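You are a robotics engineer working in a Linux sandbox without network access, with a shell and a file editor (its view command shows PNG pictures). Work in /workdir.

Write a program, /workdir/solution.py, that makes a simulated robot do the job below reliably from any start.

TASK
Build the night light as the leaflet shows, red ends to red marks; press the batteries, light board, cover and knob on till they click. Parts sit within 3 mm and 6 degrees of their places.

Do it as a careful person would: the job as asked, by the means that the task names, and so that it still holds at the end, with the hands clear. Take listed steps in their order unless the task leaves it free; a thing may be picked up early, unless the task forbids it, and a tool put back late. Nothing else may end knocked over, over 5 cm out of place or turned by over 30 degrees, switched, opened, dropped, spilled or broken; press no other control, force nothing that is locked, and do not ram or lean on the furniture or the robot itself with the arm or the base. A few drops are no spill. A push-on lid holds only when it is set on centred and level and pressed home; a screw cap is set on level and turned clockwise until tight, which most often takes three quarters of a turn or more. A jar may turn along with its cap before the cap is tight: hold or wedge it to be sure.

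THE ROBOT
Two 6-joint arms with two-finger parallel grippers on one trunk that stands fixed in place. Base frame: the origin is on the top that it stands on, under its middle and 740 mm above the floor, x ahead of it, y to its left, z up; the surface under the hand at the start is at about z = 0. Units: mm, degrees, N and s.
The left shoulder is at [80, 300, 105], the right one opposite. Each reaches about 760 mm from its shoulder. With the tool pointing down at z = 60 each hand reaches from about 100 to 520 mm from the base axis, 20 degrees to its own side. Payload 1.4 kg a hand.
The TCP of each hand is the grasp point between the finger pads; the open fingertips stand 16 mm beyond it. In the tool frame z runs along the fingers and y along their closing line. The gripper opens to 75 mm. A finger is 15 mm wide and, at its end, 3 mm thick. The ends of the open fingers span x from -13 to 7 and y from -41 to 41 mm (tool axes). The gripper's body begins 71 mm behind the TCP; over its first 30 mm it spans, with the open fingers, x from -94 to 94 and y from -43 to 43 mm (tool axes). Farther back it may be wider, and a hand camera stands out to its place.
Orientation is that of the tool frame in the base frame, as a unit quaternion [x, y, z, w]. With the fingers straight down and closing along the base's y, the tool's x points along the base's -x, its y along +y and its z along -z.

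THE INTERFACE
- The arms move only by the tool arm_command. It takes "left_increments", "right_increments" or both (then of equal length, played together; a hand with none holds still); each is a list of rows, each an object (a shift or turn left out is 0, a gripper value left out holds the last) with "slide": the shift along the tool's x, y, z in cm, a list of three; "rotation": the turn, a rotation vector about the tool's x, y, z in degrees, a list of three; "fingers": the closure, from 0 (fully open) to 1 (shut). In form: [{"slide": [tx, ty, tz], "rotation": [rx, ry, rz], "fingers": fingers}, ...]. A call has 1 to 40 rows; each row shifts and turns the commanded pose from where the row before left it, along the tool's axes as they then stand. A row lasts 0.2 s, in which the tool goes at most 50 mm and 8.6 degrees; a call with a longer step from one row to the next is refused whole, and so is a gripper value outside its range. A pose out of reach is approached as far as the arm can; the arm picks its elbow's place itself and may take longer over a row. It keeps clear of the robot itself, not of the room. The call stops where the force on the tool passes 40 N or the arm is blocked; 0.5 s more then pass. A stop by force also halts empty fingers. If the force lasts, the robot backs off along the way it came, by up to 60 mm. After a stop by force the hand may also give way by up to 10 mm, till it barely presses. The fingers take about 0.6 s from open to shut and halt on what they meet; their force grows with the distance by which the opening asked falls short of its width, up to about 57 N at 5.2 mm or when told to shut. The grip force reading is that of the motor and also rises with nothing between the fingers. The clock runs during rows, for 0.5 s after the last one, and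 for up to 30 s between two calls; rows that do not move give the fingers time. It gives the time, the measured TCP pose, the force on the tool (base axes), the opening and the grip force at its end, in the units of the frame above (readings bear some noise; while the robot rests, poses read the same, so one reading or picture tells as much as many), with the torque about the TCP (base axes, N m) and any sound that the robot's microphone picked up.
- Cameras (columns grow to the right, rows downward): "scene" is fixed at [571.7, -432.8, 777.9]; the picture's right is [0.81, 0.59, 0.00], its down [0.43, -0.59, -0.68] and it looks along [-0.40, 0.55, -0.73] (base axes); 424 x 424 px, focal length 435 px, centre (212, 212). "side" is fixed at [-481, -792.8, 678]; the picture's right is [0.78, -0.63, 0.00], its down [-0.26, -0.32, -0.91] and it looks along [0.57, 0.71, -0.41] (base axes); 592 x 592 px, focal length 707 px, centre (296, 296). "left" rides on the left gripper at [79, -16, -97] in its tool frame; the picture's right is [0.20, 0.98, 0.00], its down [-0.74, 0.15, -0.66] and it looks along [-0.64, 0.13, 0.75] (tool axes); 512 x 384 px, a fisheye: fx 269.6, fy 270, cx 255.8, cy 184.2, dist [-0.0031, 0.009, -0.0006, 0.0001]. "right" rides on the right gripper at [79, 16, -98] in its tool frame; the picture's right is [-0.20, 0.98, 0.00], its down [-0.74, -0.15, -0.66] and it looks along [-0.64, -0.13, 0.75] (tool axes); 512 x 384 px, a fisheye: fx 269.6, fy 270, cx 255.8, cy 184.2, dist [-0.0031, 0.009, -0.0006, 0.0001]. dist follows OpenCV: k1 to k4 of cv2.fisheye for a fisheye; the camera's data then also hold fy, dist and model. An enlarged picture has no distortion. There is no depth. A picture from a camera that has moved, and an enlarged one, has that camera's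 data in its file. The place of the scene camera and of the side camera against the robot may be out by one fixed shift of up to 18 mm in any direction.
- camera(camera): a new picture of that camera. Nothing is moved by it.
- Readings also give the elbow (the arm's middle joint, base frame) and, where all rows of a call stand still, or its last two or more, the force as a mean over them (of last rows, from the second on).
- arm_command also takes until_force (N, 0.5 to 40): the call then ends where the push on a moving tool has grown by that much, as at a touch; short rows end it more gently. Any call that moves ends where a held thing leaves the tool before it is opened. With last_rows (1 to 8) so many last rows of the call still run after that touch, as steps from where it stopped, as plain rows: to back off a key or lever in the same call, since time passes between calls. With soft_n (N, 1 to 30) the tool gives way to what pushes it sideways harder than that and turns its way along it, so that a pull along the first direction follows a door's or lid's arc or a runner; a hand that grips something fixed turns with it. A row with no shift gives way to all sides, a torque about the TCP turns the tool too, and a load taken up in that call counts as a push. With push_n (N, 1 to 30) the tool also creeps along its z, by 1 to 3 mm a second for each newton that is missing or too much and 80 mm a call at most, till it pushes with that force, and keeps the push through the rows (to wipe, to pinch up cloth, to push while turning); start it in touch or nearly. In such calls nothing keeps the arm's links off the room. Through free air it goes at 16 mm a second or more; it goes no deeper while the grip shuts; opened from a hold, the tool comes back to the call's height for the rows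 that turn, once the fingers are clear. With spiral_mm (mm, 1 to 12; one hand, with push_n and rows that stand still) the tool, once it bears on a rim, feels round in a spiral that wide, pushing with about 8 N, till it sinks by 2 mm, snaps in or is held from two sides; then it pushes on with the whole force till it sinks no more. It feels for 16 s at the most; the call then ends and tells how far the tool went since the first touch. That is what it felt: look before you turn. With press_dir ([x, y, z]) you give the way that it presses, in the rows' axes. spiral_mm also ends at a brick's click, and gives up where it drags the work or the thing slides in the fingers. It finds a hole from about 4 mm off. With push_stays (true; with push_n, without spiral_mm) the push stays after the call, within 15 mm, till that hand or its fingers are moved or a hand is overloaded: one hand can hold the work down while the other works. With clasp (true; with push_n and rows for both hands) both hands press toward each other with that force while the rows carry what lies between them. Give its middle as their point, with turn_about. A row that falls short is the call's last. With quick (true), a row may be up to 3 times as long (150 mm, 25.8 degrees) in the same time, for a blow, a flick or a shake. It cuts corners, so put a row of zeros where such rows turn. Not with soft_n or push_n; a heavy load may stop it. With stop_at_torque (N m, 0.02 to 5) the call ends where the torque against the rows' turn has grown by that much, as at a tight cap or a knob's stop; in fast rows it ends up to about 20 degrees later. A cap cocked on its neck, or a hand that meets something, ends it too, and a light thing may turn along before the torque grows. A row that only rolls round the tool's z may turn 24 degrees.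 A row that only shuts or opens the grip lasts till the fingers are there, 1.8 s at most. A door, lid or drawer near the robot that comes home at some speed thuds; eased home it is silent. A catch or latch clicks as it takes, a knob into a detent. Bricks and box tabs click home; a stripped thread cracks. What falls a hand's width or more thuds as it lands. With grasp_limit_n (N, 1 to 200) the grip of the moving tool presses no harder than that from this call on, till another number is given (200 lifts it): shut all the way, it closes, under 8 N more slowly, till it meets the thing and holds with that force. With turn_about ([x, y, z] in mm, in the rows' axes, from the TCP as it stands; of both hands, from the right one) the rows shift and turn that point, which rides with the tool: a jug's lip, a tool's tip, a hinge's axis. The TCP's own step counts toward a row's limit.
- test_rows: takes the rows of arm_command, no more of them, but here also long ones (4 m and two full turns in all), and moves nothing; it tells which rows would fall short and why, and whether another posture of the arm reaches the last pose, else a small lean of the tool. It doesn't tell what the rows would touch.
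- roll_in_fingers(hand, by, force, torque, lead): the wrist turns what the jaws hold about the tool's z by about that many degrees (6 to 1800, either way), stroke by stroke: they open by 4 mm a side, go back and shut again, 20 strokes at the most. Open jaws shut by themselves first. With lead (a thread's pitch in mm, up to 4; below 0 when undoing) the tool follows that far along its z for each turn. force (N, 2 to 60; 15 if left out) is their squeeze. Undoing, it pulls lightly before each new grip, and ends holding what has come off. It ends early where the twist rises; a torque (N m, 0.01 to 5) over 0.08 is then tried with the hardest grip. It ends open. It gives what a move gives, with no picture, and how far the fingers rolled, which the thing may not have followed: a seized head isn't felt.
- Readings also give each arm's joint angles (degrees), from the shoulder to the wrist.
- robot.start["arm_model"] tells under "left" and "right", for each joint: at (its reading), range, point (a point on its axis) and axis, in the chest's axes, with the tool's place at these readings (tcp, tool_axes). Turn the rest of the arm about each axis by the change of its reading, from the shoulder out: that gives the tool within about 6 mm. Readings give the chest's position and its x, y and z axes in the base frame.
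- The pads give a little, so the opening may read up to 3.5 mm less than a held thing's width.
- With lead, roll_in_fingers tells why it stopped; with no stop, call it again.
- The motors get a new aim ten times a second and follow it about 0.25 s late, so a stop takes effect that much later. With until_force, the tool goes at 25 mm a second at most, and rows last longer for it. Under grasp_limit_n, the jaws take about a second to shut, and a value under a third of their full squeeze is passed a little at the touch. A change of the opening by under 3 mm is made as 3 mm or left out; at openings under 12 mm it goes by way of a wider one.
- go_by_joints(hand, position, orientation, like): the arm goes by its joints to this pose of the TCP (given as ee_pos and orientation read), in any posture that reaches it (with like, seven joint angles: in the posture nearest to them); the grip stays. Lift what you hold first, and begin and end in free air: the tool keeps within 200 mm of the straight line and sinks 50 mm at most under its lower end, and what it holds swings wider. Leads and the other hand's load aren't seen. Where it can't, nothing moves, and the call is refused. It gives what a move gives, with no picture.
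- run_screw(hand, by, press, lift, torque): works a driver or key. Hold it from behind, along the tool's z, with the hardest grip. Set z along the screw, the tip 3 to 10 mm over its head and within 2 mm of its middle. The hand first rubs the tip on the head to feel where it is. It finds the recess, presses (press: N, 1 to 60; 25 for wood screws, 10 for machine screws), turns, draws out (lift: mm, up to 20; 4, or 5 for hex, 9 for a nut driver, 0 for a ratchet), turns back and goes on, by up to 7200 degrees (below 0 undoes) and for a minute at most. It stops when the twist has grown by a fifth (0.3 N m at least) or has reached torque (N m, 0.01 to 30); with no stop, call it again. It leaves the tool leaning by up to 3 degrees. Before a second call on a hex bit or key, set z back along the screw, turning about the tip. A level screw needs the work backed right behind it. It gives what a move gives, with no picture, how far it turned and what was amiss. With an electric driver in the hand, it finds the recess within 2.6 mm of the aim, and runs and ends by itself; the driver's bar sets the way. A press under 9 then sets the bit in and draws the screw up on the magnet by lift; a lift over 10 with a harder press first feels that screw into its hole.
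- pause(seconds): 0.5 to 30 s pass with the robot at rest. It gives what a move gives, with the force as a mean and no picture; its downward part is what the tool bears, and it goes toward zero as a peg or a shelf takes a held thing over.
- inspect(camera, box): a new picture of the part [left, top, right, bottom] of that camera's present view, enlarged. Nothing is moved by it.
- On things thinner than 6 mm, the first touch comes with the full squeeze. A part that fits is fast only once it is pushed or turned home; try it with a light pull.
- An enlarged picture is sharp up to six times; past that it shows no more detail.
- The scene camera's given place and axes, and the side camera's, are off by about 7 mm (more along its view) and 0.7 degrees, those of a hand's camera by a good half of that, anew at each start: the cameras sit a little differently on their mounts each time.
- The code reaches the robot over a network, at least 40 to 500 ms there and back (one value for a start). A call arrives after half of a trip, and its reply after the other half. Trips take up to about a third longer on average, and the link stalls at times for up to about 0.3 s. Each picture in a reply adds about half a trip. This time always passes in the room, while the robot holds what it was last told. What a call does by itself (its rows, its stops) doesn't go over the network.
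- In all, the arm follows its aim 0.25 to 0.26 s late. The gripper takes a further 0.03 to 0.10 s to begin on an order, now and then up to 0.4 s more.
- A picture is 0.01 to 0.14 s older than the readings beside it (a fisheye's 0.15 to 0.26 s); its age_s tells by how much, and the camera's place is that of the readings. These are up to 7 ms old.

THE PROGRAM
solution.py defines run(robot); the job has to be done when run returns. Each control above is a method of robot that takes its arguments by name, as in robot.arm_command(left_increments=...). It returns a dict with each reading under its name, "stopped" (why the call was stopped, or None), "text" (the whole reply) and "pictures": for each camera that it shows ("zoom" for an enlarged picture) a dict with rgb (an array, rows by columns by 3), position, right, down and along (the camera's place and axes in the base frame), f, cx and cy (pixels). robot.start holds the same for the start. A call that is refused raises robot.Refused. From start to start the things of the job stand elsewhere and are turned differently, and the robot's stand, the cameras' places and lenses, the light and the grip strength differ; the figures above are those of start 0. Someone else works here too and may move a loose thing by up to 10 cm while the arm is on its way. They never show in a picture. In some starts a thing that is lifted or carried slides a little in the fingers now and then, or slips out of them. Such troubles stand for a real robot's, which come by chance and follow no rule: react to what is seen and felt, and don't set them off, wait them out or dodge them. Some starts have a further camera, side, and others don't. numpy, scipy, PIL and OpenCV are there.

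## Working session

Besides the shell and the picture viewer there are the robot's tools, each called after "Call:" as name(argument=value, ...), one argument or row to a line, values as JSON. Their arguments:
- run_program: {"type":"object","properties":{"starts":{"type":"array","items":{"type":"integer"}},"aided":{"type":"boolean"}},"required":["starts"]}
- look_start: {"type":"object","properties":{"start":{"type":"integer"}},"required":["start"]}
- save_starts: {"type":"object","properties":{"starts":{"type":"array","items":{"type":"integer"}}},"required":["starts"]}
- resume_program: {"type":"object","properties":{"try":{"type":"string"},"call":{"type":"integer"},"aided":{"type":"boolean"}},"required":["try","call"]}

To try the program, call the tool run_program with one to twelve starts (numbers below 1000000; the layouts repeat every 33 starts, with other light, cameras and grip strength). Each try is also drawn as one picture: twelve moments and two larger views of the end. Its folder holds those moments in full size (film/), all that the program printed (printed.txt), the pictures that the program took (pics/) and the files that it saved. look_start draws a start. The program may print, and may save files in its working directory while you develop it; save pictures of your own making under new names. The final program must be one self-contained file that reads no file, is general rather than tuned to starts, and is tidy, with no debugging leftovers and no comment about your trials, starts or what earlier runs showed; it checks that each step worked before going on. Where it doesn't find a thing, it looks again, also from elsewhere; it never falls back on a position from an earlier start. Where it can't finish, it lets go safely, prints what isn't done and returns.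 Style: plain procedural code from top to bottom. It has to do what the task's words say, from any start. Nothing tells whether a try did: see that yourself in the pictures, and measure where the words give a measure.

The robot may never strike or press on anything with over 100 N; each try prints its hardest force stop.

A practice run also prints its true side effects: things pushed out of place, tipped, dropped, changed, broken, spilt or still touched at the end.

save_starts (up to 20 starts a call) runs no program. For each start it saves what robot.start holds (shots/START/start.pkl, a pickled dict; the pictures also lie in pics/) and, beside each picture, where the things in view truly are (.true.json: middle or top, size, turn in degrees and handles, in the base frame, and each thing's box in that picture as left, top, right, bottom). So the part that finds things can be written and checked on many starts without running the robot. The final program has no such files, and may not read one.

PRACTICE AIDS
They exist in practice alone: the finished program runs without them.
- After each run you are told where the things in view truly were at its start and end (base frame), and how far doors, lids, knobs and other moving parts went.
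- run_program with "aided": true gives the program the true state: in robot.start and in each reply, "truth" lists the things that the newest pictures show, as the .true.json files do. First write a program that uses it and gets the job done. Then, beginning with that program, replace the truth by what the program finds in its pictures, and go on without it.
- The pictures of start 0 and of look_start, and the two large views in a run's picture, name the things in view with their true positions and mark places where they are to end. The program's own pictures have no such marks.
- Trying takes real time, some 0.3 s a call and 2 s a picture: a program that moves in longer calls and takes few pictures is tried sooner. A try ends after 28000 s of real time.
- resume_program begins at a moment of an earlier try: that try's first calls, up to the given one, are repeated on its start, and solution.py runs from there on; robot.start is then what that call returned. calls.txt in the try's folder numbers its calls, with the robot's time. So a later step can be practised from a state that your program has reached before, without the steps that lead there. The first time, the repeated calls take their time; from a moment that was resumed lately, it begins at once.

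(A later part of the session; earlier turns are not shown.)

```bash
cd /workdir; ls; wc -l lib/*
```

```text
__pycache__
armpic.py
build.sh
calib_fit.py
calib_fit2.py
calib_views.py
calls.py
chk.py
colstat.py
dev.py
devlib
ed.py
fing.py
fit_base0.py
fit_base1.py
fit_cover.py
fit_finger.py
fit_panels.py
flow_test.py
fric.py
grip0.py
held_test.py
kinerr.py
lag.py
layouts.py
leaf.py
leaf2.py
lib
lib.py
mont.py
panel_eval.py
pics
plan_dbg.py
plan_test.py
pole.py
regress.py
route_dbg.py
runs
said.py
shots
solution.py
src
start0
stiff.py
t.py
test_leaf.py
tries.py
truth.py
truth_table.py
v
vis_eval.py
walls.py
   139 lib/10_geometry.py
   175 lib/20_models.py
   259 lib/30_vision.py
    75 lib/35_leaflet.py
   139 lib/40_belief.py
   150 lib/50_room.py
   133 lib/55_motion.py
   172 lib/57_looking.py
   253 lib/58_search.py
   165 lib/60_grips.py
   359 lib/70_handling.py
    56 lib/90_run.py
  2075 total
```

```bash
cd /workdir; cat lib/50_room.py lib/55_motion.py
```

```text
# ---------------------------------------------------------------- keeping clear

def along(T, start, end, radius, count):
    """A row of balls (x, y, z, radius) fixed to the frames T."""
    centres = apply(T, np.linspace(start, end, count))
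    return np.concatenate([centres, np.full(centres.shape[:-1] + (1,), float(radius))], -1)


def hand_balls(hand, opening):
    """Balls (x, y, z, radius) that cover the hand, in the tool's frame."""
    finger = ((14, -3.5, 4.5, 1.5, 2), (8, -9, 4, 2.2, 2.5), (2, -14, 3.5, 2.6, 3), (-5, -20, 3, 3.3, 4),
              (-13, -26, 2, 4.4, 5), (-24, -35, 0, 7, 8), (-36, -45, -2, 10, 11), (-52, -80, -5, 14, 17))
    balls = [(x, side * (opening / 2 + y), z, r) for z, x0, x1, y, r in finger for x in np.linspace(x0, x1, 3) for side in (-1, 1)]
    balls += [(x, y, -78, 25) for x in (-76, -44, -12) for y in (-27, 27)] + [(-44, 0, -112, 38), (-44, 0, -145, 38)]
    return np.array(balls + [(x, -SIDE[hand] * y, z, r) for x, y, z, r in ((84, 16, -106, 25), (52, 8, -114, 16), (20, 0, -120, 18))])


def load_balls(name, grip):
    """Small balls along the edges of a held thing, in the tool's frame."""
    points = MODELS[name]["points"]
    low, high = points.min(0), points.max(0)
    grid = box(*(np.linspace(a, b, 2 + int((b - a) / 35)) for a, b in zip(low, high)))
    return np.c_[apply(grip, grid), np.ones(len(grid))]


def body_balls(job, hand, q, balls):
    """At the joint angles q: the balls of the upper arm, and those of the rest of the arm with the given tool balls."""
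    upper, fore, wrist, housing, tool = true_frames(arm_errors(job, hand), q, hand)
    centres = apply(tool, balls[:, :3])
    outer = [np.concatenate([centres, np.broadcast_to(balls[:, 3:], centres.shape[:-1] + (1,))], -1),
             along(wrist, (0, 0, 0), (-25, 0, WRIST), 55, 2), along(fore, (-45, 0, 20), (-10, 0, FORE - 50), 48, 5)]
    return along(upper, (0, 0, 0), (0, 0, UPPER), 48, 6), np.concatenate(outer, -2)


def robot_balls(job, hand, parked=False):
    """Balls that cover the other arm, the pole between the arms and their feet."""
    other = OTHER[hand]
    q, balls, berth = job["arms"][other]["q"], hand_balls(other, job["arms"][other]["opening"]), 0
    if not holds_out(job, other):
        q, balls, berth = PARKED[other] if parked else q, hand_balls(other, 75)[36:], 16
    pole = [along(np.eye(4), (0, 0, 20), (0, 0, 60), 58, 2), along(np.eye(4), (-15, 0, 80), (-165, 0, 600), 36, 14)]
    feet = [along(FOOT[h], (0, 0, -80), (0, 0, -20), 50, 3) for h in SIDE]
    return np.vstack([np.vstack(body_balls(job, other, q, balls)) + (0, 0, 0, berth), *pole, *feet])


def surroundings(job, hand, without=None, parked=False):
    """What an arm has to keep clear of, without one thing if so told, and with the other arm where it is or parked."""
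    shapes = [(BULK[name], T) for name, T in thing_poses(job).items() if name != without] + [(PLATE, FOOT[h] @ shift(z=-105)) for h in SIDE]
    planes = [model["planes"] @ inv(T) for model, T in shapes]
    unknown = [name for name in BULK if name not in (*thing_poses(job), "rest", *(arm["holds"] for arm in job["arms"].values()))]
    floor = max([BULK[name]["points"][:, 2].max() + 8 for name in unknown], default=0.0)
    starts = np.cumsum([0] + [len(p) for p in planes])
    return {"planes": np.vstack(planes).astype(np.float32), "balls": robot_balls(job, hand, parked),
            "first": np.concatenate([start + model["first"] for start, (model, _) in zip(starts, shapes)]),
            "bounds": ConvexHull(job["known ground"]).equations, "floor": floor}


def clearance(job, hand, q, balls, room):
    """Least distance between the arm and the room at each of the joint angles q."""
    upper, outer = body_balls(job, hand, q, balls)
    centres, radii, n = outer[..., :3], outer[..., 3], len(balls)
    outside = centres.astype(np.float32) @ room["planes"][:, :3].T + room["planes"][:, 3]
    free = np.maximum.reduceat(outside, room["first"], axis=-1).min(-1)
    free = np.minimum(free, WALL_GAP - (centres[..., :2] @ room["bounds"][:, :2].T + room["bounds"][:, 2]).max(-1))
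    free = np.minimum(free, centres[..., 2] - np.minimum(room["floor"], 140 + np.maximum(centres[..., 0] - 60, 0)) + 1.5 * (radii < 3.5))
    squares = np.sum(centres ** 2, -1)[..., None] + np.sum(room["balls"][:, :3] ** 2, -1) - 2 * centres @ room["balls"][:, :3].T
    free = np.minimum(free, (np.sqrt(np.abs(squares)) - room["balls"][:, 3]).min(-1))
    own = length(centres[..., :n, None, :] - upper[..., None, :, :3]) - upper[..., None, :, 3]
    free[..., :n] = np.minimum(free[..., :n], own.min(-1))
    return (free - radii).min(-1)


PLATE = model_of([(box((-40, 40), (-102, 102), (0, 12)), "dark")])
OTHER = {"left": "right", "right": "left"}
WALL_GAP = 175.0


def escape(job, hand, q, balls, room):
    """Small steps that lead from the joint angles q out of a narrow place."""
    steps, free = [q], clearance(job, hand, q[None], balls, room)[0]
    while free < 24 and len(steps) < 14:
        tool = frames(steps[-1], hand)[-1]
        out = UP - tool[:3, 2]
        ways = np.vstack([UP, -tool[:3, 2], out, job["random"].normal(0.4 * out, 1, (100, 3))])
        turns = job["random"].normal(0, 1.2, (len(ways), 6)) * (0, 0, 0, 1, 1, 1) * (np.arange(len(ways)) > 2)[:, None]
        ways = 9 * ways / length(ways)[:, None]
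        q = solve_joints(shift(*ways.T) @ tool @ nudge(turns), hand)
        after = clearance(job, hand, q, balls, room)
        fit = (joint_room(q) > min(1.5, joint_room(steps[-1]))) & (after > free - 0.5)
        if not fit.any():
            break
        best = np.where(fit, after + 0.15 * ways @ out, -np.inf).argmax()
        steps, free = steps + [q[best]], after[best]
    return steps


def route(job, hand, goal, balls, room):
    """Joint angles to pass on the way to the goal, or None where no clear way is found."""
    out, into = (escape(job, hand, q, balls, room) for q in (job["arms"][hand]["q"], goal))
    stops = way_between(job, hand, out[-1], into[-1], balls, room)
    return stops and out[1:] + stops + into[-2::-1]


def way_between(job, hand, start, goal, balls, room):
    """Grow a tree of clear moves from either end till the two meet, then cut the corners."""
    random, ends = job["random"], clearance(job, hand, np.array([start, goal]), balls, room)

    def toward(a, b, margin):
        """The clear part of the straight way from a to b, and whether that is all of it."""
        q = np.linspace(a, b, 2 + int(np.abs((b - a) * JOINT_TRAVEL).sum() / 16))
        near = [end - 1.0 + 0.08 * np.abs((q - p) * JOINT_TRAVEL).sum(-1) for end, p in zip(ends, (start, goal))]
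        need = np.minimum(margin, np.minimum(*near))
        for k in range(1, len(q), 12):
            blocked = clearance(job, hand, q[k:k + 12], balls, room) < need[k:k + 12]
            if blocked.any():
                return q[:k + blocked.argmax()], False
        return q, True

    def nearest(tree, q):
        return tree[length((np.array([way[-1] for way in tree]) - q) * JOINT_TRAVEL).argmin()]

    trees, aim = ([[start]], [[goal]]), goal
    for n, margin in enumerate(np.linspace(22, 12, 700)):
        way = nearest(trees[n % 2], aim)
        clear, _ = toward(way[-1], aim, margin)
        way = way + [clear[len(clear) * 3 // 4]]
        other = nearest(trees[1 - n % 2], way[-1])
        if toward(way[-1], other[-1], margin)[1]:
            break
        trees[n % 2].append(way)
        aim = start + random.uniform(-0.2, 1.2, 6) * (goal - start) + random.normal(0, 1, 6) * random.uniform(4, 30)
        aim = np.clip(aim + random.uniform(0, 1) * (PARKED[hand] - aim) * (0, 1, 1, 1, 1, 0), *(JOINT_RANGE + [[3], [-3]]))
    else:
        return None
    stops = way + other[::-1] if n % 2 == 0 else other + way[::-1]
    for _ in range(3):
        points = [q for a, b in zip(stops, stops[1:]) for q in np.linspace(a, b, 3, endpoint=False)][::-1]
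        stops = stops[-1:]
        while points:
            last = next((k for k in range(len(points) - 1, 0, -1) if toward(stops[-1], points[k], margin)[1]), 0)
            stops, points = stops + [points[last]], points[last + 1:]
        if len(stops) == 2:
            return [goal]
    return stops[-2::-1]


JOINT_TRAVEL = np.array([6.5, 6.5, 6.0, 4.5, 3.0, 2.0])
PARKED = {hand: np.array([8 * side, -35, 88, 80, 0, 0]) for hand, side in SIDE.items()}


# ---------------------------------------------------------------- moving

FRICTION = 0.18
STIFFNESS = np.array([80, 80, 80, 10, 10, 10])


class Trouble(Exception):
    """The job cannot be finished."""


class Setback(Exception):
    """A step did not work; it is to be planned anew."""


def read_pose(reply, hand):
    return pose(Rotation.from_quat(reply[hand + "_orientation"]).as_matrix(), reply[hand + "_ee_pos"])


def take_readings(job, reply):
    for hand, arm in job["arms"].items():
        arm["read"] = read_pose(reply, hand)
        arm["q"] = solve_joints(arm["read"], hand)
        arm["opening"] = reply[hand + "_opening"]
        arm["force"] = np.array(reply.get(hand + "_mean force", reply[hand + "_force"]))
    heard = str(reply.get("heard"))
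    job["clicks"] += ("snap" in heard or "click" in heard) - ("pop" in heard)


def send(job, hand, joints, opening=None, **options):
    """Command the arm through these joint angles. Gives why it stopped, or None."""
    arm = job["arms"][hand]
    poses = frames(np.vstack([arm["aim"], joints]), hand)[-1]
    rows = [{"slide": (step[:3] / 10).tolist(), "rotation": step[3:].tolist()} for step in gap(poses[:-1], poses[1:]).round(6)]
    if opening is not None:
        rows[0]["fingers"] = float(np.clip(1 - opening / 75, 0, 1))
    for k in range(0, len(rows), 40):
        reply = job["robot"].arm_command(**{hand + "_increments": rows[k:k + 40]}, **options)
        take_readings(job, reply)
        arm["aim"] = arm["q"] if reply["stopped"] else joints[min(k + 40, len(rows)) - 1]
        SAY(job, '  STOPPED', reply["stopped"], arm["opening"], only=reply["stopped"])
        if arm["holds"] and arm["opening"] < 0.4 * arm["width"]:
            name, arm["holds"] = arm["holds"], None
            job["last seen"][name] = held_pose(job, hand)[:3, 3]
            forget(job, name)
            raise Setback("the " + name + " slipped out of the fingers")
        if reply["stopped"]:
            return reply["stopped"]
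    return None


def learn_droop(arm, moved):
    """In free air a joint trails its aim by its droop, and by its friction in the way that it moved."""
    lag = arm["aim"] - arm["q"]
    droop = arm["droop"] + 0.6 * ramp(np.abs(moved), 0.1, 0.3) * (lag - FRICTION * np.sign(moved) - arm["droop"])
    arm["droop"] = np.clip(np.clip(droop, lag - 1.5 * FRICTION, lag + 1.5 * FRICTION), -2.5, 2.5)


def glide(job, hand, goal, stride=10.0, free=True, opening=None, bias=0.0, **options):
    """Move the tool straight to a true pose, by at most stride mm a row. bias is added to the aims of the joints."""
    arm, start = job["arms"][hand], tool_pose(job, hand)
    step, before = gap(start, goal), arm["q"]
    count = int(max(length(step[:3]) / stride, length(step[3:]) / 3)) + 1
    path = true_joints(arm_errors(job, hand), start @ nudge(step * np.arange(1, count + 1)[:, None] / count), hand)
    path += arm["droop"] + bias + FRICTION * np.clip((path - before) / 0.25, -1, 1)
    lead = np.linspace(arm["aim"], path[0], 2 + int(np.abs(path[0] - arm["aim"]).max() / 3))[1:-1]
    stopped = send(job, hand, np.vstack([lead, path, path[-1], path[-1]]), opening, **options)
    if free and not stopped:
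        learn_droop(arm, arm["q"] - before)
    return stopped


def settle(job, hand, goal, within=0.7, point=(0, 0, 0), tries=5):
    """Steer by the readings until a point of the tool is where it is at the true pose goal."""
    for _ in range(tries):
        miss = gap(tool_pose(job, hand) @ shift(*point), goal @ shift(*point))
        if length(miss[:3]) < within and length(miss[3:]) < 0.8:
            return True
        glide(job, hand, goal)
    SAY(job, '    unsettled', miss)
    return False


def swing(job, hand, stops, stride=35.0, **options):
    """Move by the joints through these stops. Tells whether the arm got there."""
    arm, joints = job["arms"][hand], []
    q = arm["aim"]
    for stop in np.array(stops) + arm["droop"]:
        path = frames(np.linspace(q, stop, 41), hand)[-1]
        steps = gap(path[:-1], path[1:])
        count = int(1.5 * 40 * max(length(steps[:, :3]).max() / stride, length(steps[:, 3:]).max() / 8)) + 1
        ease = np.arange(1, count + 1) / count
        joints += list(q + (stop - q) * (ease ** 2 * (3 - 2 * ease))[:, None])
        moved, q = stop - q, stop
    if send(job, hand, np.array(joints + joints[-1:]), **options):
        return False
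    if np.abs(arm["aim"] - arm["q"]).max() > 4:
        arm["aim"] = arm["q"]
        return False
    learn_droop(arm, moved / 5)
    return True


def arm_balls(job, hand, opening=None):
    """Balls that cover a hand and what it holds."""
    arm = job["arms"][hand]
    balls = hand_balls(hand, max(arm["opening"], opening or 0))
    return np.vstack([balls, load_balls(arm["holds"], arm["grip"])]) if arm["holds"] else balls


def travel(job, hand, goal, opening=None):
    """Go round whatever is in the way to the joint angles goal. Tells whether the arm got there."""
    for _ in range(3):
        stops = route(job, hand, goal, arm_balls(job, hand, opening), surroundings(job, hand))
        if stops and swing(job, hand, stops, 25.0 if job["arms"][hand]["holds"] else 40.0, opening=opening):
            return True
    return False


def park(job, hand):
    return holds_out(job, hand) or length(job["arms"][hand]["q"] - PARKED[hand]) < 3 or travel(job, hand, PARKED[hand])


def set_fingers(job, hand, opening, **options):
    send(job, hand, [job["arms"][hand]["aim"]] * 3, opening, **options)


def yielding(job, hand, force, point):
    """By how many degrees the aims of the joints must lead them to press with this force at a point of the tool."""
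    places = (frames(job["arms"][hand]["q"] + 0.01 * np.eye(7, 6, -1), hand)[-1] @ shift(*point))[:, :3, 3]
    levers = (places[1:] - places[0]) / np.radians(0.01) / 1000
    return np.degrees(levers @ force / STIFFNESS)
```

```bash
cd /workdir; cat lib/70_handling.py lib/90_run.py
```

```text
# ---------------------------------------------------------------- handling the parts

# How far over its seat a part first meets what it goes onto, and how far over it it rests until it is pressed.
RIM = {**{name: 13 for name in BATTERIES}, "board": 4, "cover": 17, "knob": 12, **{name: 13.5 for name in PANELS}}
REST = {**{name: 5 for name in BATTERIES}, "board": 2, "cover": 1.5, "knob": 2, **{name: 0 for name in PANELS}}
ASIDES = ((0, 0), (0, 0), (0, 1.3), (0, -1.3), (1.5, 0.7), (-1.5, -0.7))


def ways_in(name):
    """The ways by which a part can come down: poses against its place, and the force with which it bears at each.

    Of a panel's tab one corner goes in first and is drawn to the slot's end, so that the other cannot miss."""
    if name not in PANELS:
        return [(shift(z=(RIM[name] + 2.5, REST[name] - 3)), None)]
    x, z, tilt, sideways, down = np.array([(-6, 21, 6, 0, 0), (-6, 11.5, 6, 0, 0), (0.5, 11, 6, 0, 0.1), (0.5, 11, 6, 0.8, 0.3),
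                                           (0.5, 6.5, 2, 0.8, 0.4), (0, -1, 0, 0, 1.5)]).T
    ways = [(shift(way * x, 0, z) @ turn(Y, way * tilt), np.c_[way * sideways, 0 * x, -down]) for way in (1, -1)]
    return ways + [(shift(z=(16.5, 6.5, -1)), np.outer((0, 0.4, 1.5), -UP))]


def joints_for(job, hand, tool):
    return true_joints(arm_errors(job, hand), tool, hand)


def go(job, hand, tool, opening=None):
    """Travel to a true pose of the tool."""
    q = joints_for(job, hand, tool)
    if joint_room(q) < 0 or not (park(job, OTHER[hand]) and travel(job, hand, q, opening)):
        raise Setback("the " + hand + " hand found no way")


def look_again(job, hand, name):
    """Look for a thing from elsewhere. If it is not there, it counts as lost."""
    anchor = anchor_of(job, name)[0]
    if not look_at(job, hand, anchor, 230, camera_pose(job, hand)[:3, 3]):
        lose(job, anchor)
        raise Setback("the " + anchor + " is not where it was")


def approach(job, hand, name, hover, opening=None):
    """Bring the hand to the pose that hover() gives, and look at the thing from there."""
    go(job, hand, hover(), opening)
    if not observe(job, hand, name):
        look_again(job, hand, name)
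        go(job, hand, hover(), opening)
    miss = gap(tool_pose(job, hand), hover())
    if length(miss[:3]) > 12 or length(miss[3:]) > 8:
        raise Setback("the " + name + " has moved")
    if length(miss[:3]) > 4:
        glide(job, hand, hover())
        observe(job, hand, name)


def unsure(job, hand, name, tool):
    """Whether a thing's place against the hand is known too roughly to go near it."""
    _, slopes = predict(job, hand, name, job["state"], joints_for(job, hand, tool))
    return np.trace((slopes @ job["doubt"] @ slopes.T)[:3, :3]) > 6 ** 2


def grasp(job, name, pick):
    """Bring the fingers round a part and shut them on it."""
    hand, grip, anchor = pick["hand"], pick["grip"], anchor_of(job, name)[0]
    arm, opening = job["arms"][hand], min(75, grip["width"] + PLAY["take"] + 2)

    def tool_at(out):
        return shift(*out * pick["out"] + pick["lift"] * UP) @ thing_pose(job, name) @ pick["turn"] @ grip["tool"]

    if unsure(job, hand, anchor, tool_at(0)):
        park(job, OTHER[hand])
        look_again(job, hand, anchor)
    approach(job, hand, anchor, lambda: tool_at(RISE[name]), opening)
    if joint_room(joints_for(job, hand, tool_at(0))) < 0:
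        raise Setback("the " + name + " is out of this hand's reach")
    glide(job, hand, tool_at(0), 6)
    settle(job, hand, tool_at(0), 1.2, tries=3)
    if length(gap(tool_pose(job, hand), tool_at(0))[:3]) < 4:
        set_fingers(job, hand, 0)
    SAY(job, 'closed', name, arm["opening"], gap(tool_pose(job, hand), tool_at(0)))
    if not max(grip["width"] - 4, 2) < arm["opening"] < grip["width"] + 2:
        set_fingers(job, hand, opening)
        glide(job, hand, tool_at(RISE[name]), 6)
        lose(job, name)
        raise Setback("the fingers missed the " + name)
    arm.update(holds=name, width=grip["width"], meant=inv(grip["tool"]), fits=grip["fits"], attempts=3 * pick["direct"])
    arm["grip"] = between_pads(inv(tool_pose(job, hand)) @ thing_pose(job, name) @ pick["turn"], arm["meant"])


def take(job, name):
    """Grasp a part where it lies and lift it."""
    pick = best_pick(job, name, thing_pose(job, name), rate_place(job, name))
    SAY(job, '=====', name, pick["hand"], 'score %.0f' % pick["score"], pick["direct"], 'out', pick["grip"]["out"], 'pitch %.0f' % np.degrees(np.arccos(-pick["grip"]["tool"][:3, 2] @ pick["grip"]["out"])))
    KEEP(job, 'pick ' + name)
    if pick["score"] < UNFIT / 2:
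        raise Trouble("no hand can take the " + name)
    grasp(job, name, pick)
    forget(job, name)
    glide(job, pick["hand"], shift(z=RISE[name]) @ tool_pose(job, pick["hand"]), 6)
    observe_held(job, pick["hand"])


def release(job, hand, way=UP):
    """Take the load off the part, open the fingers and draw them away."""
    arm = job["arms"][hand]
    glide(job, hand, tool_pose(job, hand), 2, free=False)
    away = shift(*np.outer(way, np.arange(0, RISE[arm["holds"]] + 11, 5.0))) @ tool_pose(job, hand)
    arm["holds"] = None
    set_fingers(job, hand, min(75, max(13, arm["width"] + 8)))
    glide(job, hand, away[max(np.flatnonzero(joint_room(joints_for(job, hand, away)) > 0), default=-3)], 8)


def lay_down(job, hand):
    """Lay the held part on the table, where it can be taken in a better way."""
    arm = job["arms"][hand]
    name, (T, like) = arm["holds"], choose_halt(job, hand)
    if T is None:
        raise Setback("there is no spot to lay down the " + name)
    SAY(job, 'halt', name, T[:3, 3])
    go(job, hand, shift(z=RISE[name]) @ T @ like @ inv(arm["grip"]))
    observe_held(job, hand)
    glide(job, hand, shift(z=6) @ T @ like @ inv(arm["grip"]), 6)
    glide(job, hand, shift(z=-3) @ T @ like @ inv(arm["grip"]), 2, free=False)
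    release(job, hand)
    expect(job, name, T, lying_doubt(name, 3, 4))
    observe(job, hand, name)


def hand_over(job, giver):
    """Pass the held panel to the other hand."""
    arm, taker = job["arms"][giver], OTHER[giver]
    name, (joints, pick) = arm["holds"], choose_meeting(job, giver)
    if joints is None or not (park(job, taker) and travel(job, giver, joints)):
        raise Setback("the hands found no place to meet")
    SAY(job, '===== handover', name, taker, 'score %.0f' % pick["score"], pick["direct"], 'out', pick["grip"]["out"])
    observe_held(job, giver)
    expect(job, name, held_pose(job, giver), spread(5, 2))
    try:
        grasp(job, name, pick)
        release(job, giver, -tool_pose(job, giver)[:3, 2])
    finally:
        keeper = giver if arm["holds"] else taker
        expect(job, name, held_pose(job, keeper), spread(5, 2))
        park(job, OTHER[keeper])
        forget(job, name)
    observe_held(job, taker)


def press(job, hand):
    """Press the held part down harder and harder, till it clicks."""
    arm = job["arms"][hand]
    start, clicks = arm["aim"], job["clicks"]
    for force in range(6, 37, 5):
        aim = start + yielding(job, hand, np.array([0, 0, -force]), arm["grip"][:3, 3])
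        if send(job, hand, np.vstack([np.linspace(arm["aim"], aim, 5)[1:]] + [aim] * 3)) or job["clicks"] > clicks:
            break
    SAY(job, '  pressed', force, job["clicks"] > clicks)
    send(job, hand, np.linspace(arm["aim"], start, 6)[1:])


def look_past_cover(job, hand, hover):
    """The cover hides the base below it, so look at the base from either side first."""
    room, balls = surroundings(job, hand, parked=True), arm_balls(job, hand)
    sides = joints_for(job, hand, shift(z=10) @ hover @ shift(y=(105, -105)))
    sides = sides[(joint_room(sides) > 2) & (clearance(job, hand, sides, balls, room) > 8)]
    park(job, OTHER[hand])
    if not any([travel(job, hand, q) and observe(job, hand, "base") for q in sides]):
        look_again(job, hand, "base")


def height_over(job, hand, seat):
    return (inv(seat) @ held_pose(job, hand))[2, 3]


def push_on(job, hand, seat, steps):
    """Lower the held part to its seat and press it home. Tells whether it clicked; if not, it is lifted off again."""
    arm, clicks = job["arms"][hand], job["clicks"]
    name = arm["holds"]
    glide(job, hand, seat @ steps[-1] @ inv(arm["grip"]), 2, free=False)
    SAY(job, 'down', name, gap(seat, held_pose(job, hand)), arm["force"])
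    if height_over(job, hand, seat) < REST[name] + 3 and job["clicks"] <= clicks:
        press(job, hand)
    if job["clicks"] <= clicks:
        low = tool_pose(job, hand)
        glide(job, hand, shift(z=max(RIM[name] + 4 - height_over(job, hand, seat), 4)) @ low, 3, free=False)
        if job["clicks"] > clicks:
            glide(job, hand, low, 2, free=False)
    return job["clicks"] > clicks


def slot_in(job, hand, seat, steps, forces):
    """Lower the held panel into its slot, rocking it where it catches. Tells whether it is in; if not, it is lifted off again."""
    arm = job["arms"][hand]
    name, tab = arm["holds"], arm["grip"][:3, 3]
    rocking = [yielding(job, hand, seat[:3, :3] @ (0, across, -1.2), tab) for across in np.repeat((0, 0.5, -0.5, 1, -1, 0), 2)]
    for step, force in zip(steps[1:], forces[1:]):
        goal = shift(z=min(height_over(job, hand, seat) - step[2, 3], 0)) @ seat @ step @ inv(arm["grip"])
        glide(job, hand, goal, 2, free=False, bias=yielding(job, hand, seat[:3, :3] @ force, tab))
        SAY(job, 'down', name, gap(seat, held_pose(job, hand))[:3], arm["force"])
        if height_over(job, hand, seat) > step[2, 3] + 2.8:
            send(job, hand, arm["aim"] + rocking)
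            SAY(job, ' rocked', name, gap(seat, held_pose(job, hand))[:3], arm["force"])
        if height_over(job, hand, seat) > step[2, 3] + 3.5:
            break
    if height_over(job, hand, seat) < 7:
        return True
    glide(job, hand, shift(z=max(RIM[name] + 6 - height_over(job, hand, seat), 5)) @ tool_pose(job, hand), 3, free=False)
    return False


def insert(job, hand, holder, place):
    """Bring the held part to a place on the holder. Tells whether it sits there; then the hand has let go of it."""
    arm = job["arms"][hand]
    name, (score, like) = arm["holds"], rate_held(job, hand, thing_pose(job, holder) @ place, "fit")
    if score < UNFIT / 2:
        return False

    def tool_at(offset):
        return thing_pose(job, holder) @ place @ offset @ like @ inv(arm["grip"])

    def merit(steps):
        q = joints_for(job, hand, tool_at(steps))
        free = clearance(job, hand, q, hand_balls(hand, arm["opening"])[30:], surroundings(job, hand))
        return min(joint_room(q).min(), free.min(), 8) + 2 * (len(steps) > 3) * (joint_room(q).min() > 0)

    hover = shift(z=RISE[name])
    if unsure(job, hand, holder, tool_at(hover)):
        park(job, OTHER[hand])
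        look_again(job, hand, holder)
    if name == "cover":
        look_past_cover(job, hand, tool_at(hover))
        go(job, hand, tool_at(hover))
    else:
        approach(job, hand, holder, lambda: tool_at(hover))
    ways, tried = ways_in(name), np.zeros(3)
    for aside in ASIDES:
        observe_held(job, hand)
        k = np.argmax([merit(steps) - 1.5 * count for (steps, _), count in zip(ways, tried)])
        steps, forces = shift(*aside) @ ways[k][0], ways[k][1]
        tried[k] += 1
        if joint_room(joints_for(job, hand, tool_at(steps))).min() < -1:
            break
        glide(job, hand, tool_at(steps[0]), 5)
        if name != "cover":
            observe(job, hand, holder)
        settle(job, hand, tool_at(steps[0]), 0.6, arm["grip"][:3, 3])
        SAY(job, 'try', name, holder, aside, k)
        seat = thing_pose(job, holder) @ place
        if slot_in(job, hand, seat, steps @ like, forces) if name in PANELS else push_on(job, hand, seat, steps @ like):
            release(job, hand)
            job["fitted"][name] = holder, place @ like if name in PANELS else place
            loosen(job, holder, 0.5, 0.4)
            return True
        loosen(job, holder, 0.7, 0.5)
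    glide(job, hand, shift(z=RISE[name] - RIM[name]) @ tool_pose(job, hand), 5)
    return False


def regrip(job, hand):
    """Get out of a grip that does not serve: by way of the table, the rack or the other hand."""
    arm = job["arms"][hand]
    name, arm["attempts"] = arm["holds"], 0
    if name not in PANELS:
        lay_down(job, hand)
        return
    if arm["fits"] and "rack" in job["anchors"]:
        pick = best_pick(job, name, thing_pose(job, "rack") @ RACKED[name][1], rate_place(job, name))
        if pick["direct"] and insert(job, hand, *RACKED[name]):
            return
    hand_over(job, hand)


def let_go(job, hand):
    """Put down what the hand holds: on a free spot or in the rack, else gently on whatever is right below."""
    arm = job["arms"][hand]
    name = arm["holds"]
    try:
        if name not in PANELS and PLACES[name][0] in thing_poses(job):
            lay_down(job, hand)
        elif name in PANELS and arm["fits"] and "rack" in job["anchors"]:
            insert(job, hand, *RACKED[name])
    except Setback as setback:
        print("While putting down:", setback)
    if arm["holds"]:
        lowest = apply(held_pose(job, hand), MODELS[name]["points"])[:, 2].min()
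        glide(job, hand, shift(z=-lowest) @ tool_pose(job, hand), 4, free=False, until_force=8)
        release(job, hand)


def join_lamp(job):
    """With the cover on, the lamp is known by the cover."""
    T, down = thing_pose(job, "cover"), inv(PLACES["cover"][1])
    inside_parts = {name: ("cover", down @ place) for name, (holder, place) in job["fitted"].items() if holder == "base"}
    del job["anchors"]["base"]
    job["fitted"].update(inside_parts, base=("cover", down))
    expect(job, "cover", T, spread((4, 4, 0.5), (0.3, 0.3, 2)))


def find_lost(job):
    """Search again for whatever has gone missing and is still needed."""
    held = [arm["holds"] for arm in job["arms"].values()]
    holders = [holder for holder, _ in (*job["fitted"].values(), *job["goals"].values())]
    needless = ["rest"] if "rack" in holders else ["rest", "rack"]
    for name in MODELS:
        if name not in (*job["anchors"], *job["fitted"], *held, *needless) and not search(job, [name], job["last seen"].get(name)):
            raise Trouble("the " + name + " was not found")


def confirm(job, hand, name):
    """See that a part is at its place, if need be from elsewhere."""
    if not (observe(job, hand, name) or any(look_at(job, hand, name, 230, camera_pose(job, hand)[:3, 3]) for _ in range(3))):
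        lose(job, name)
        raise Setback("the " + name + " is not seen at its place")


def fit_part(job, name):
    """Bring a part to its place, with a change of grip where one does not serve for both ends."""
    for _ in range(24):
        try:
            find_lost(job)
            if at_place(job, name):
                return
            hand = next((hand for hand, arm in job["arms"].items() if arm["holds"]), None)
            if hand is None:
                take(job, name)
                continue
            job["arms"][hand]["attempts"] -= 1
            if job["arms"][hand]["attempts"] >= 0 and insert(job, hand, *job["goals"][name]):
                if name == "cover":
                    join_lamp(job)
                confirm(job, hand, name)
            else:
                regrip(job, hand)
        except (Setback, job["robot"].Refused) as setback:
            print("Trying again:", setback)
            SAY(job, 'SETBACK', setback)
    raise Trouble("the " + name + " could not be fitted")


def panel_amiss(job):
    """Look over the finished lamp. Gives a panel that no longer sits right, or None."""
    hand = nearer_hand(thing_pose(job, "cover"))
    park(job, OTHER[hand])
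    look_at(job, hand, "cover", 280)
    for name in PANELS:
        try:
            confirm(job, hand, name)
        except Setback as setback:
            print("Trying again:", setback)
            return name
    return None


def make_room(job, name):
    """Put the panels behind this one back into the rack, so that the fingers can get at it."""
    for other in list(PANELS)[:list(PANELS).index(name):-1]:
        job["goals"][other] = RACKED[other]
        fit_part(job, other)
        job["goals"][other] = PLACES[other]


# ---------------------------------------------------------------- the job

def begin(robot):
    """All that the program knows and keeps up to date."""
    job = {"robot": robot, "random": np.random.default_rng(0), "clicks": 0, "last seen": {}, "anchors": {},
           "fitted": dict(RACKED), "goals": dict(PLACES),
           "state": np.zeros(44 + 6 * len(MODELS)), "doubt": np.diag(np.r_[ARM_SPREAD, ARM_SPREAD, np.zeros(6 * len(MODELS))] ** 2),
           "arms": {hand: {"holds": None, "looked from": np.zeros(6)} for hand in SIDE}}
    take_readings(job, robot.start)
    for hand, arm in job["arms"].items():
        lens = prepare(robot.start["pictures"].get(hand) or robot.camera(camera=hand)["pictures"][hand])
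        arm.update(aim=arm["q"], droop=np.zeros(6), lens=lens, tone=lens["tone"], mount=inv(arm["read"]) @ lens["camera"])
    job["known ground"] = np.array([T[:2, 3] for hand, arm in job["arms"].items()
                                    for T in (FOOT[hand], FOOT[hand] @ shift(-70, -30 * SIDE[hand]), arm["read"])])
    return job


def raise_hand(job, hand):
    """Up and back, where nothing on the table can be met."""
    arm = job["arms"][hand]
    q = arm["q"]
    outward = turn(Z, q[0]) @ turn(Y, -15) @ turn(Z, -q[0])
    lifted = shift(z=70) @ pose(outward[:3, :3] @ arm["read"][:3, :3], arm["read"][:3, 3])
    if glide(job, hand, lifted, 20.0) or not swing(job, hand, [np.r_[q[0], PARKED[hand][1:5], q[5]]]):
        raise Trouble("the " + hand + " arm is blocked")


def run(robot):
    job = begin(robot)
    try:
        for hand in SIDE:
            raise_hand(job, hand)
            if not find_mount(job, hand) and park(job, hand):
                find_mount(job, hand)
        survey(job)
        KEEP(job, 'surveyed')
        for name in PLACES:
            fit_part(job, name)
        for _ in range(2):
            amiss = panel_amiss(job)
            if amiss is None:
                break
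            make_room(job, amiss)
            for name in PANELS:
                fit_part(job, name)
    except (Trouble, robot.Refused) as trouble:
        print("Stopped:", trouble)
    for hand, arm in job["arms"].items():
        try:
            if arm["holds"]:
                let_go(job, hand)
            park(job, hand)
        except (Setback, robot.Refused) as setback:
            print("While clearing up:", setback)
    left = [name for name in PLACES if anchor_of(job, name)[0] != anchor_of(job, "base")[0]]
    print("Not fitted: " + ", ".join(left) if left else "The night light is built.")
```

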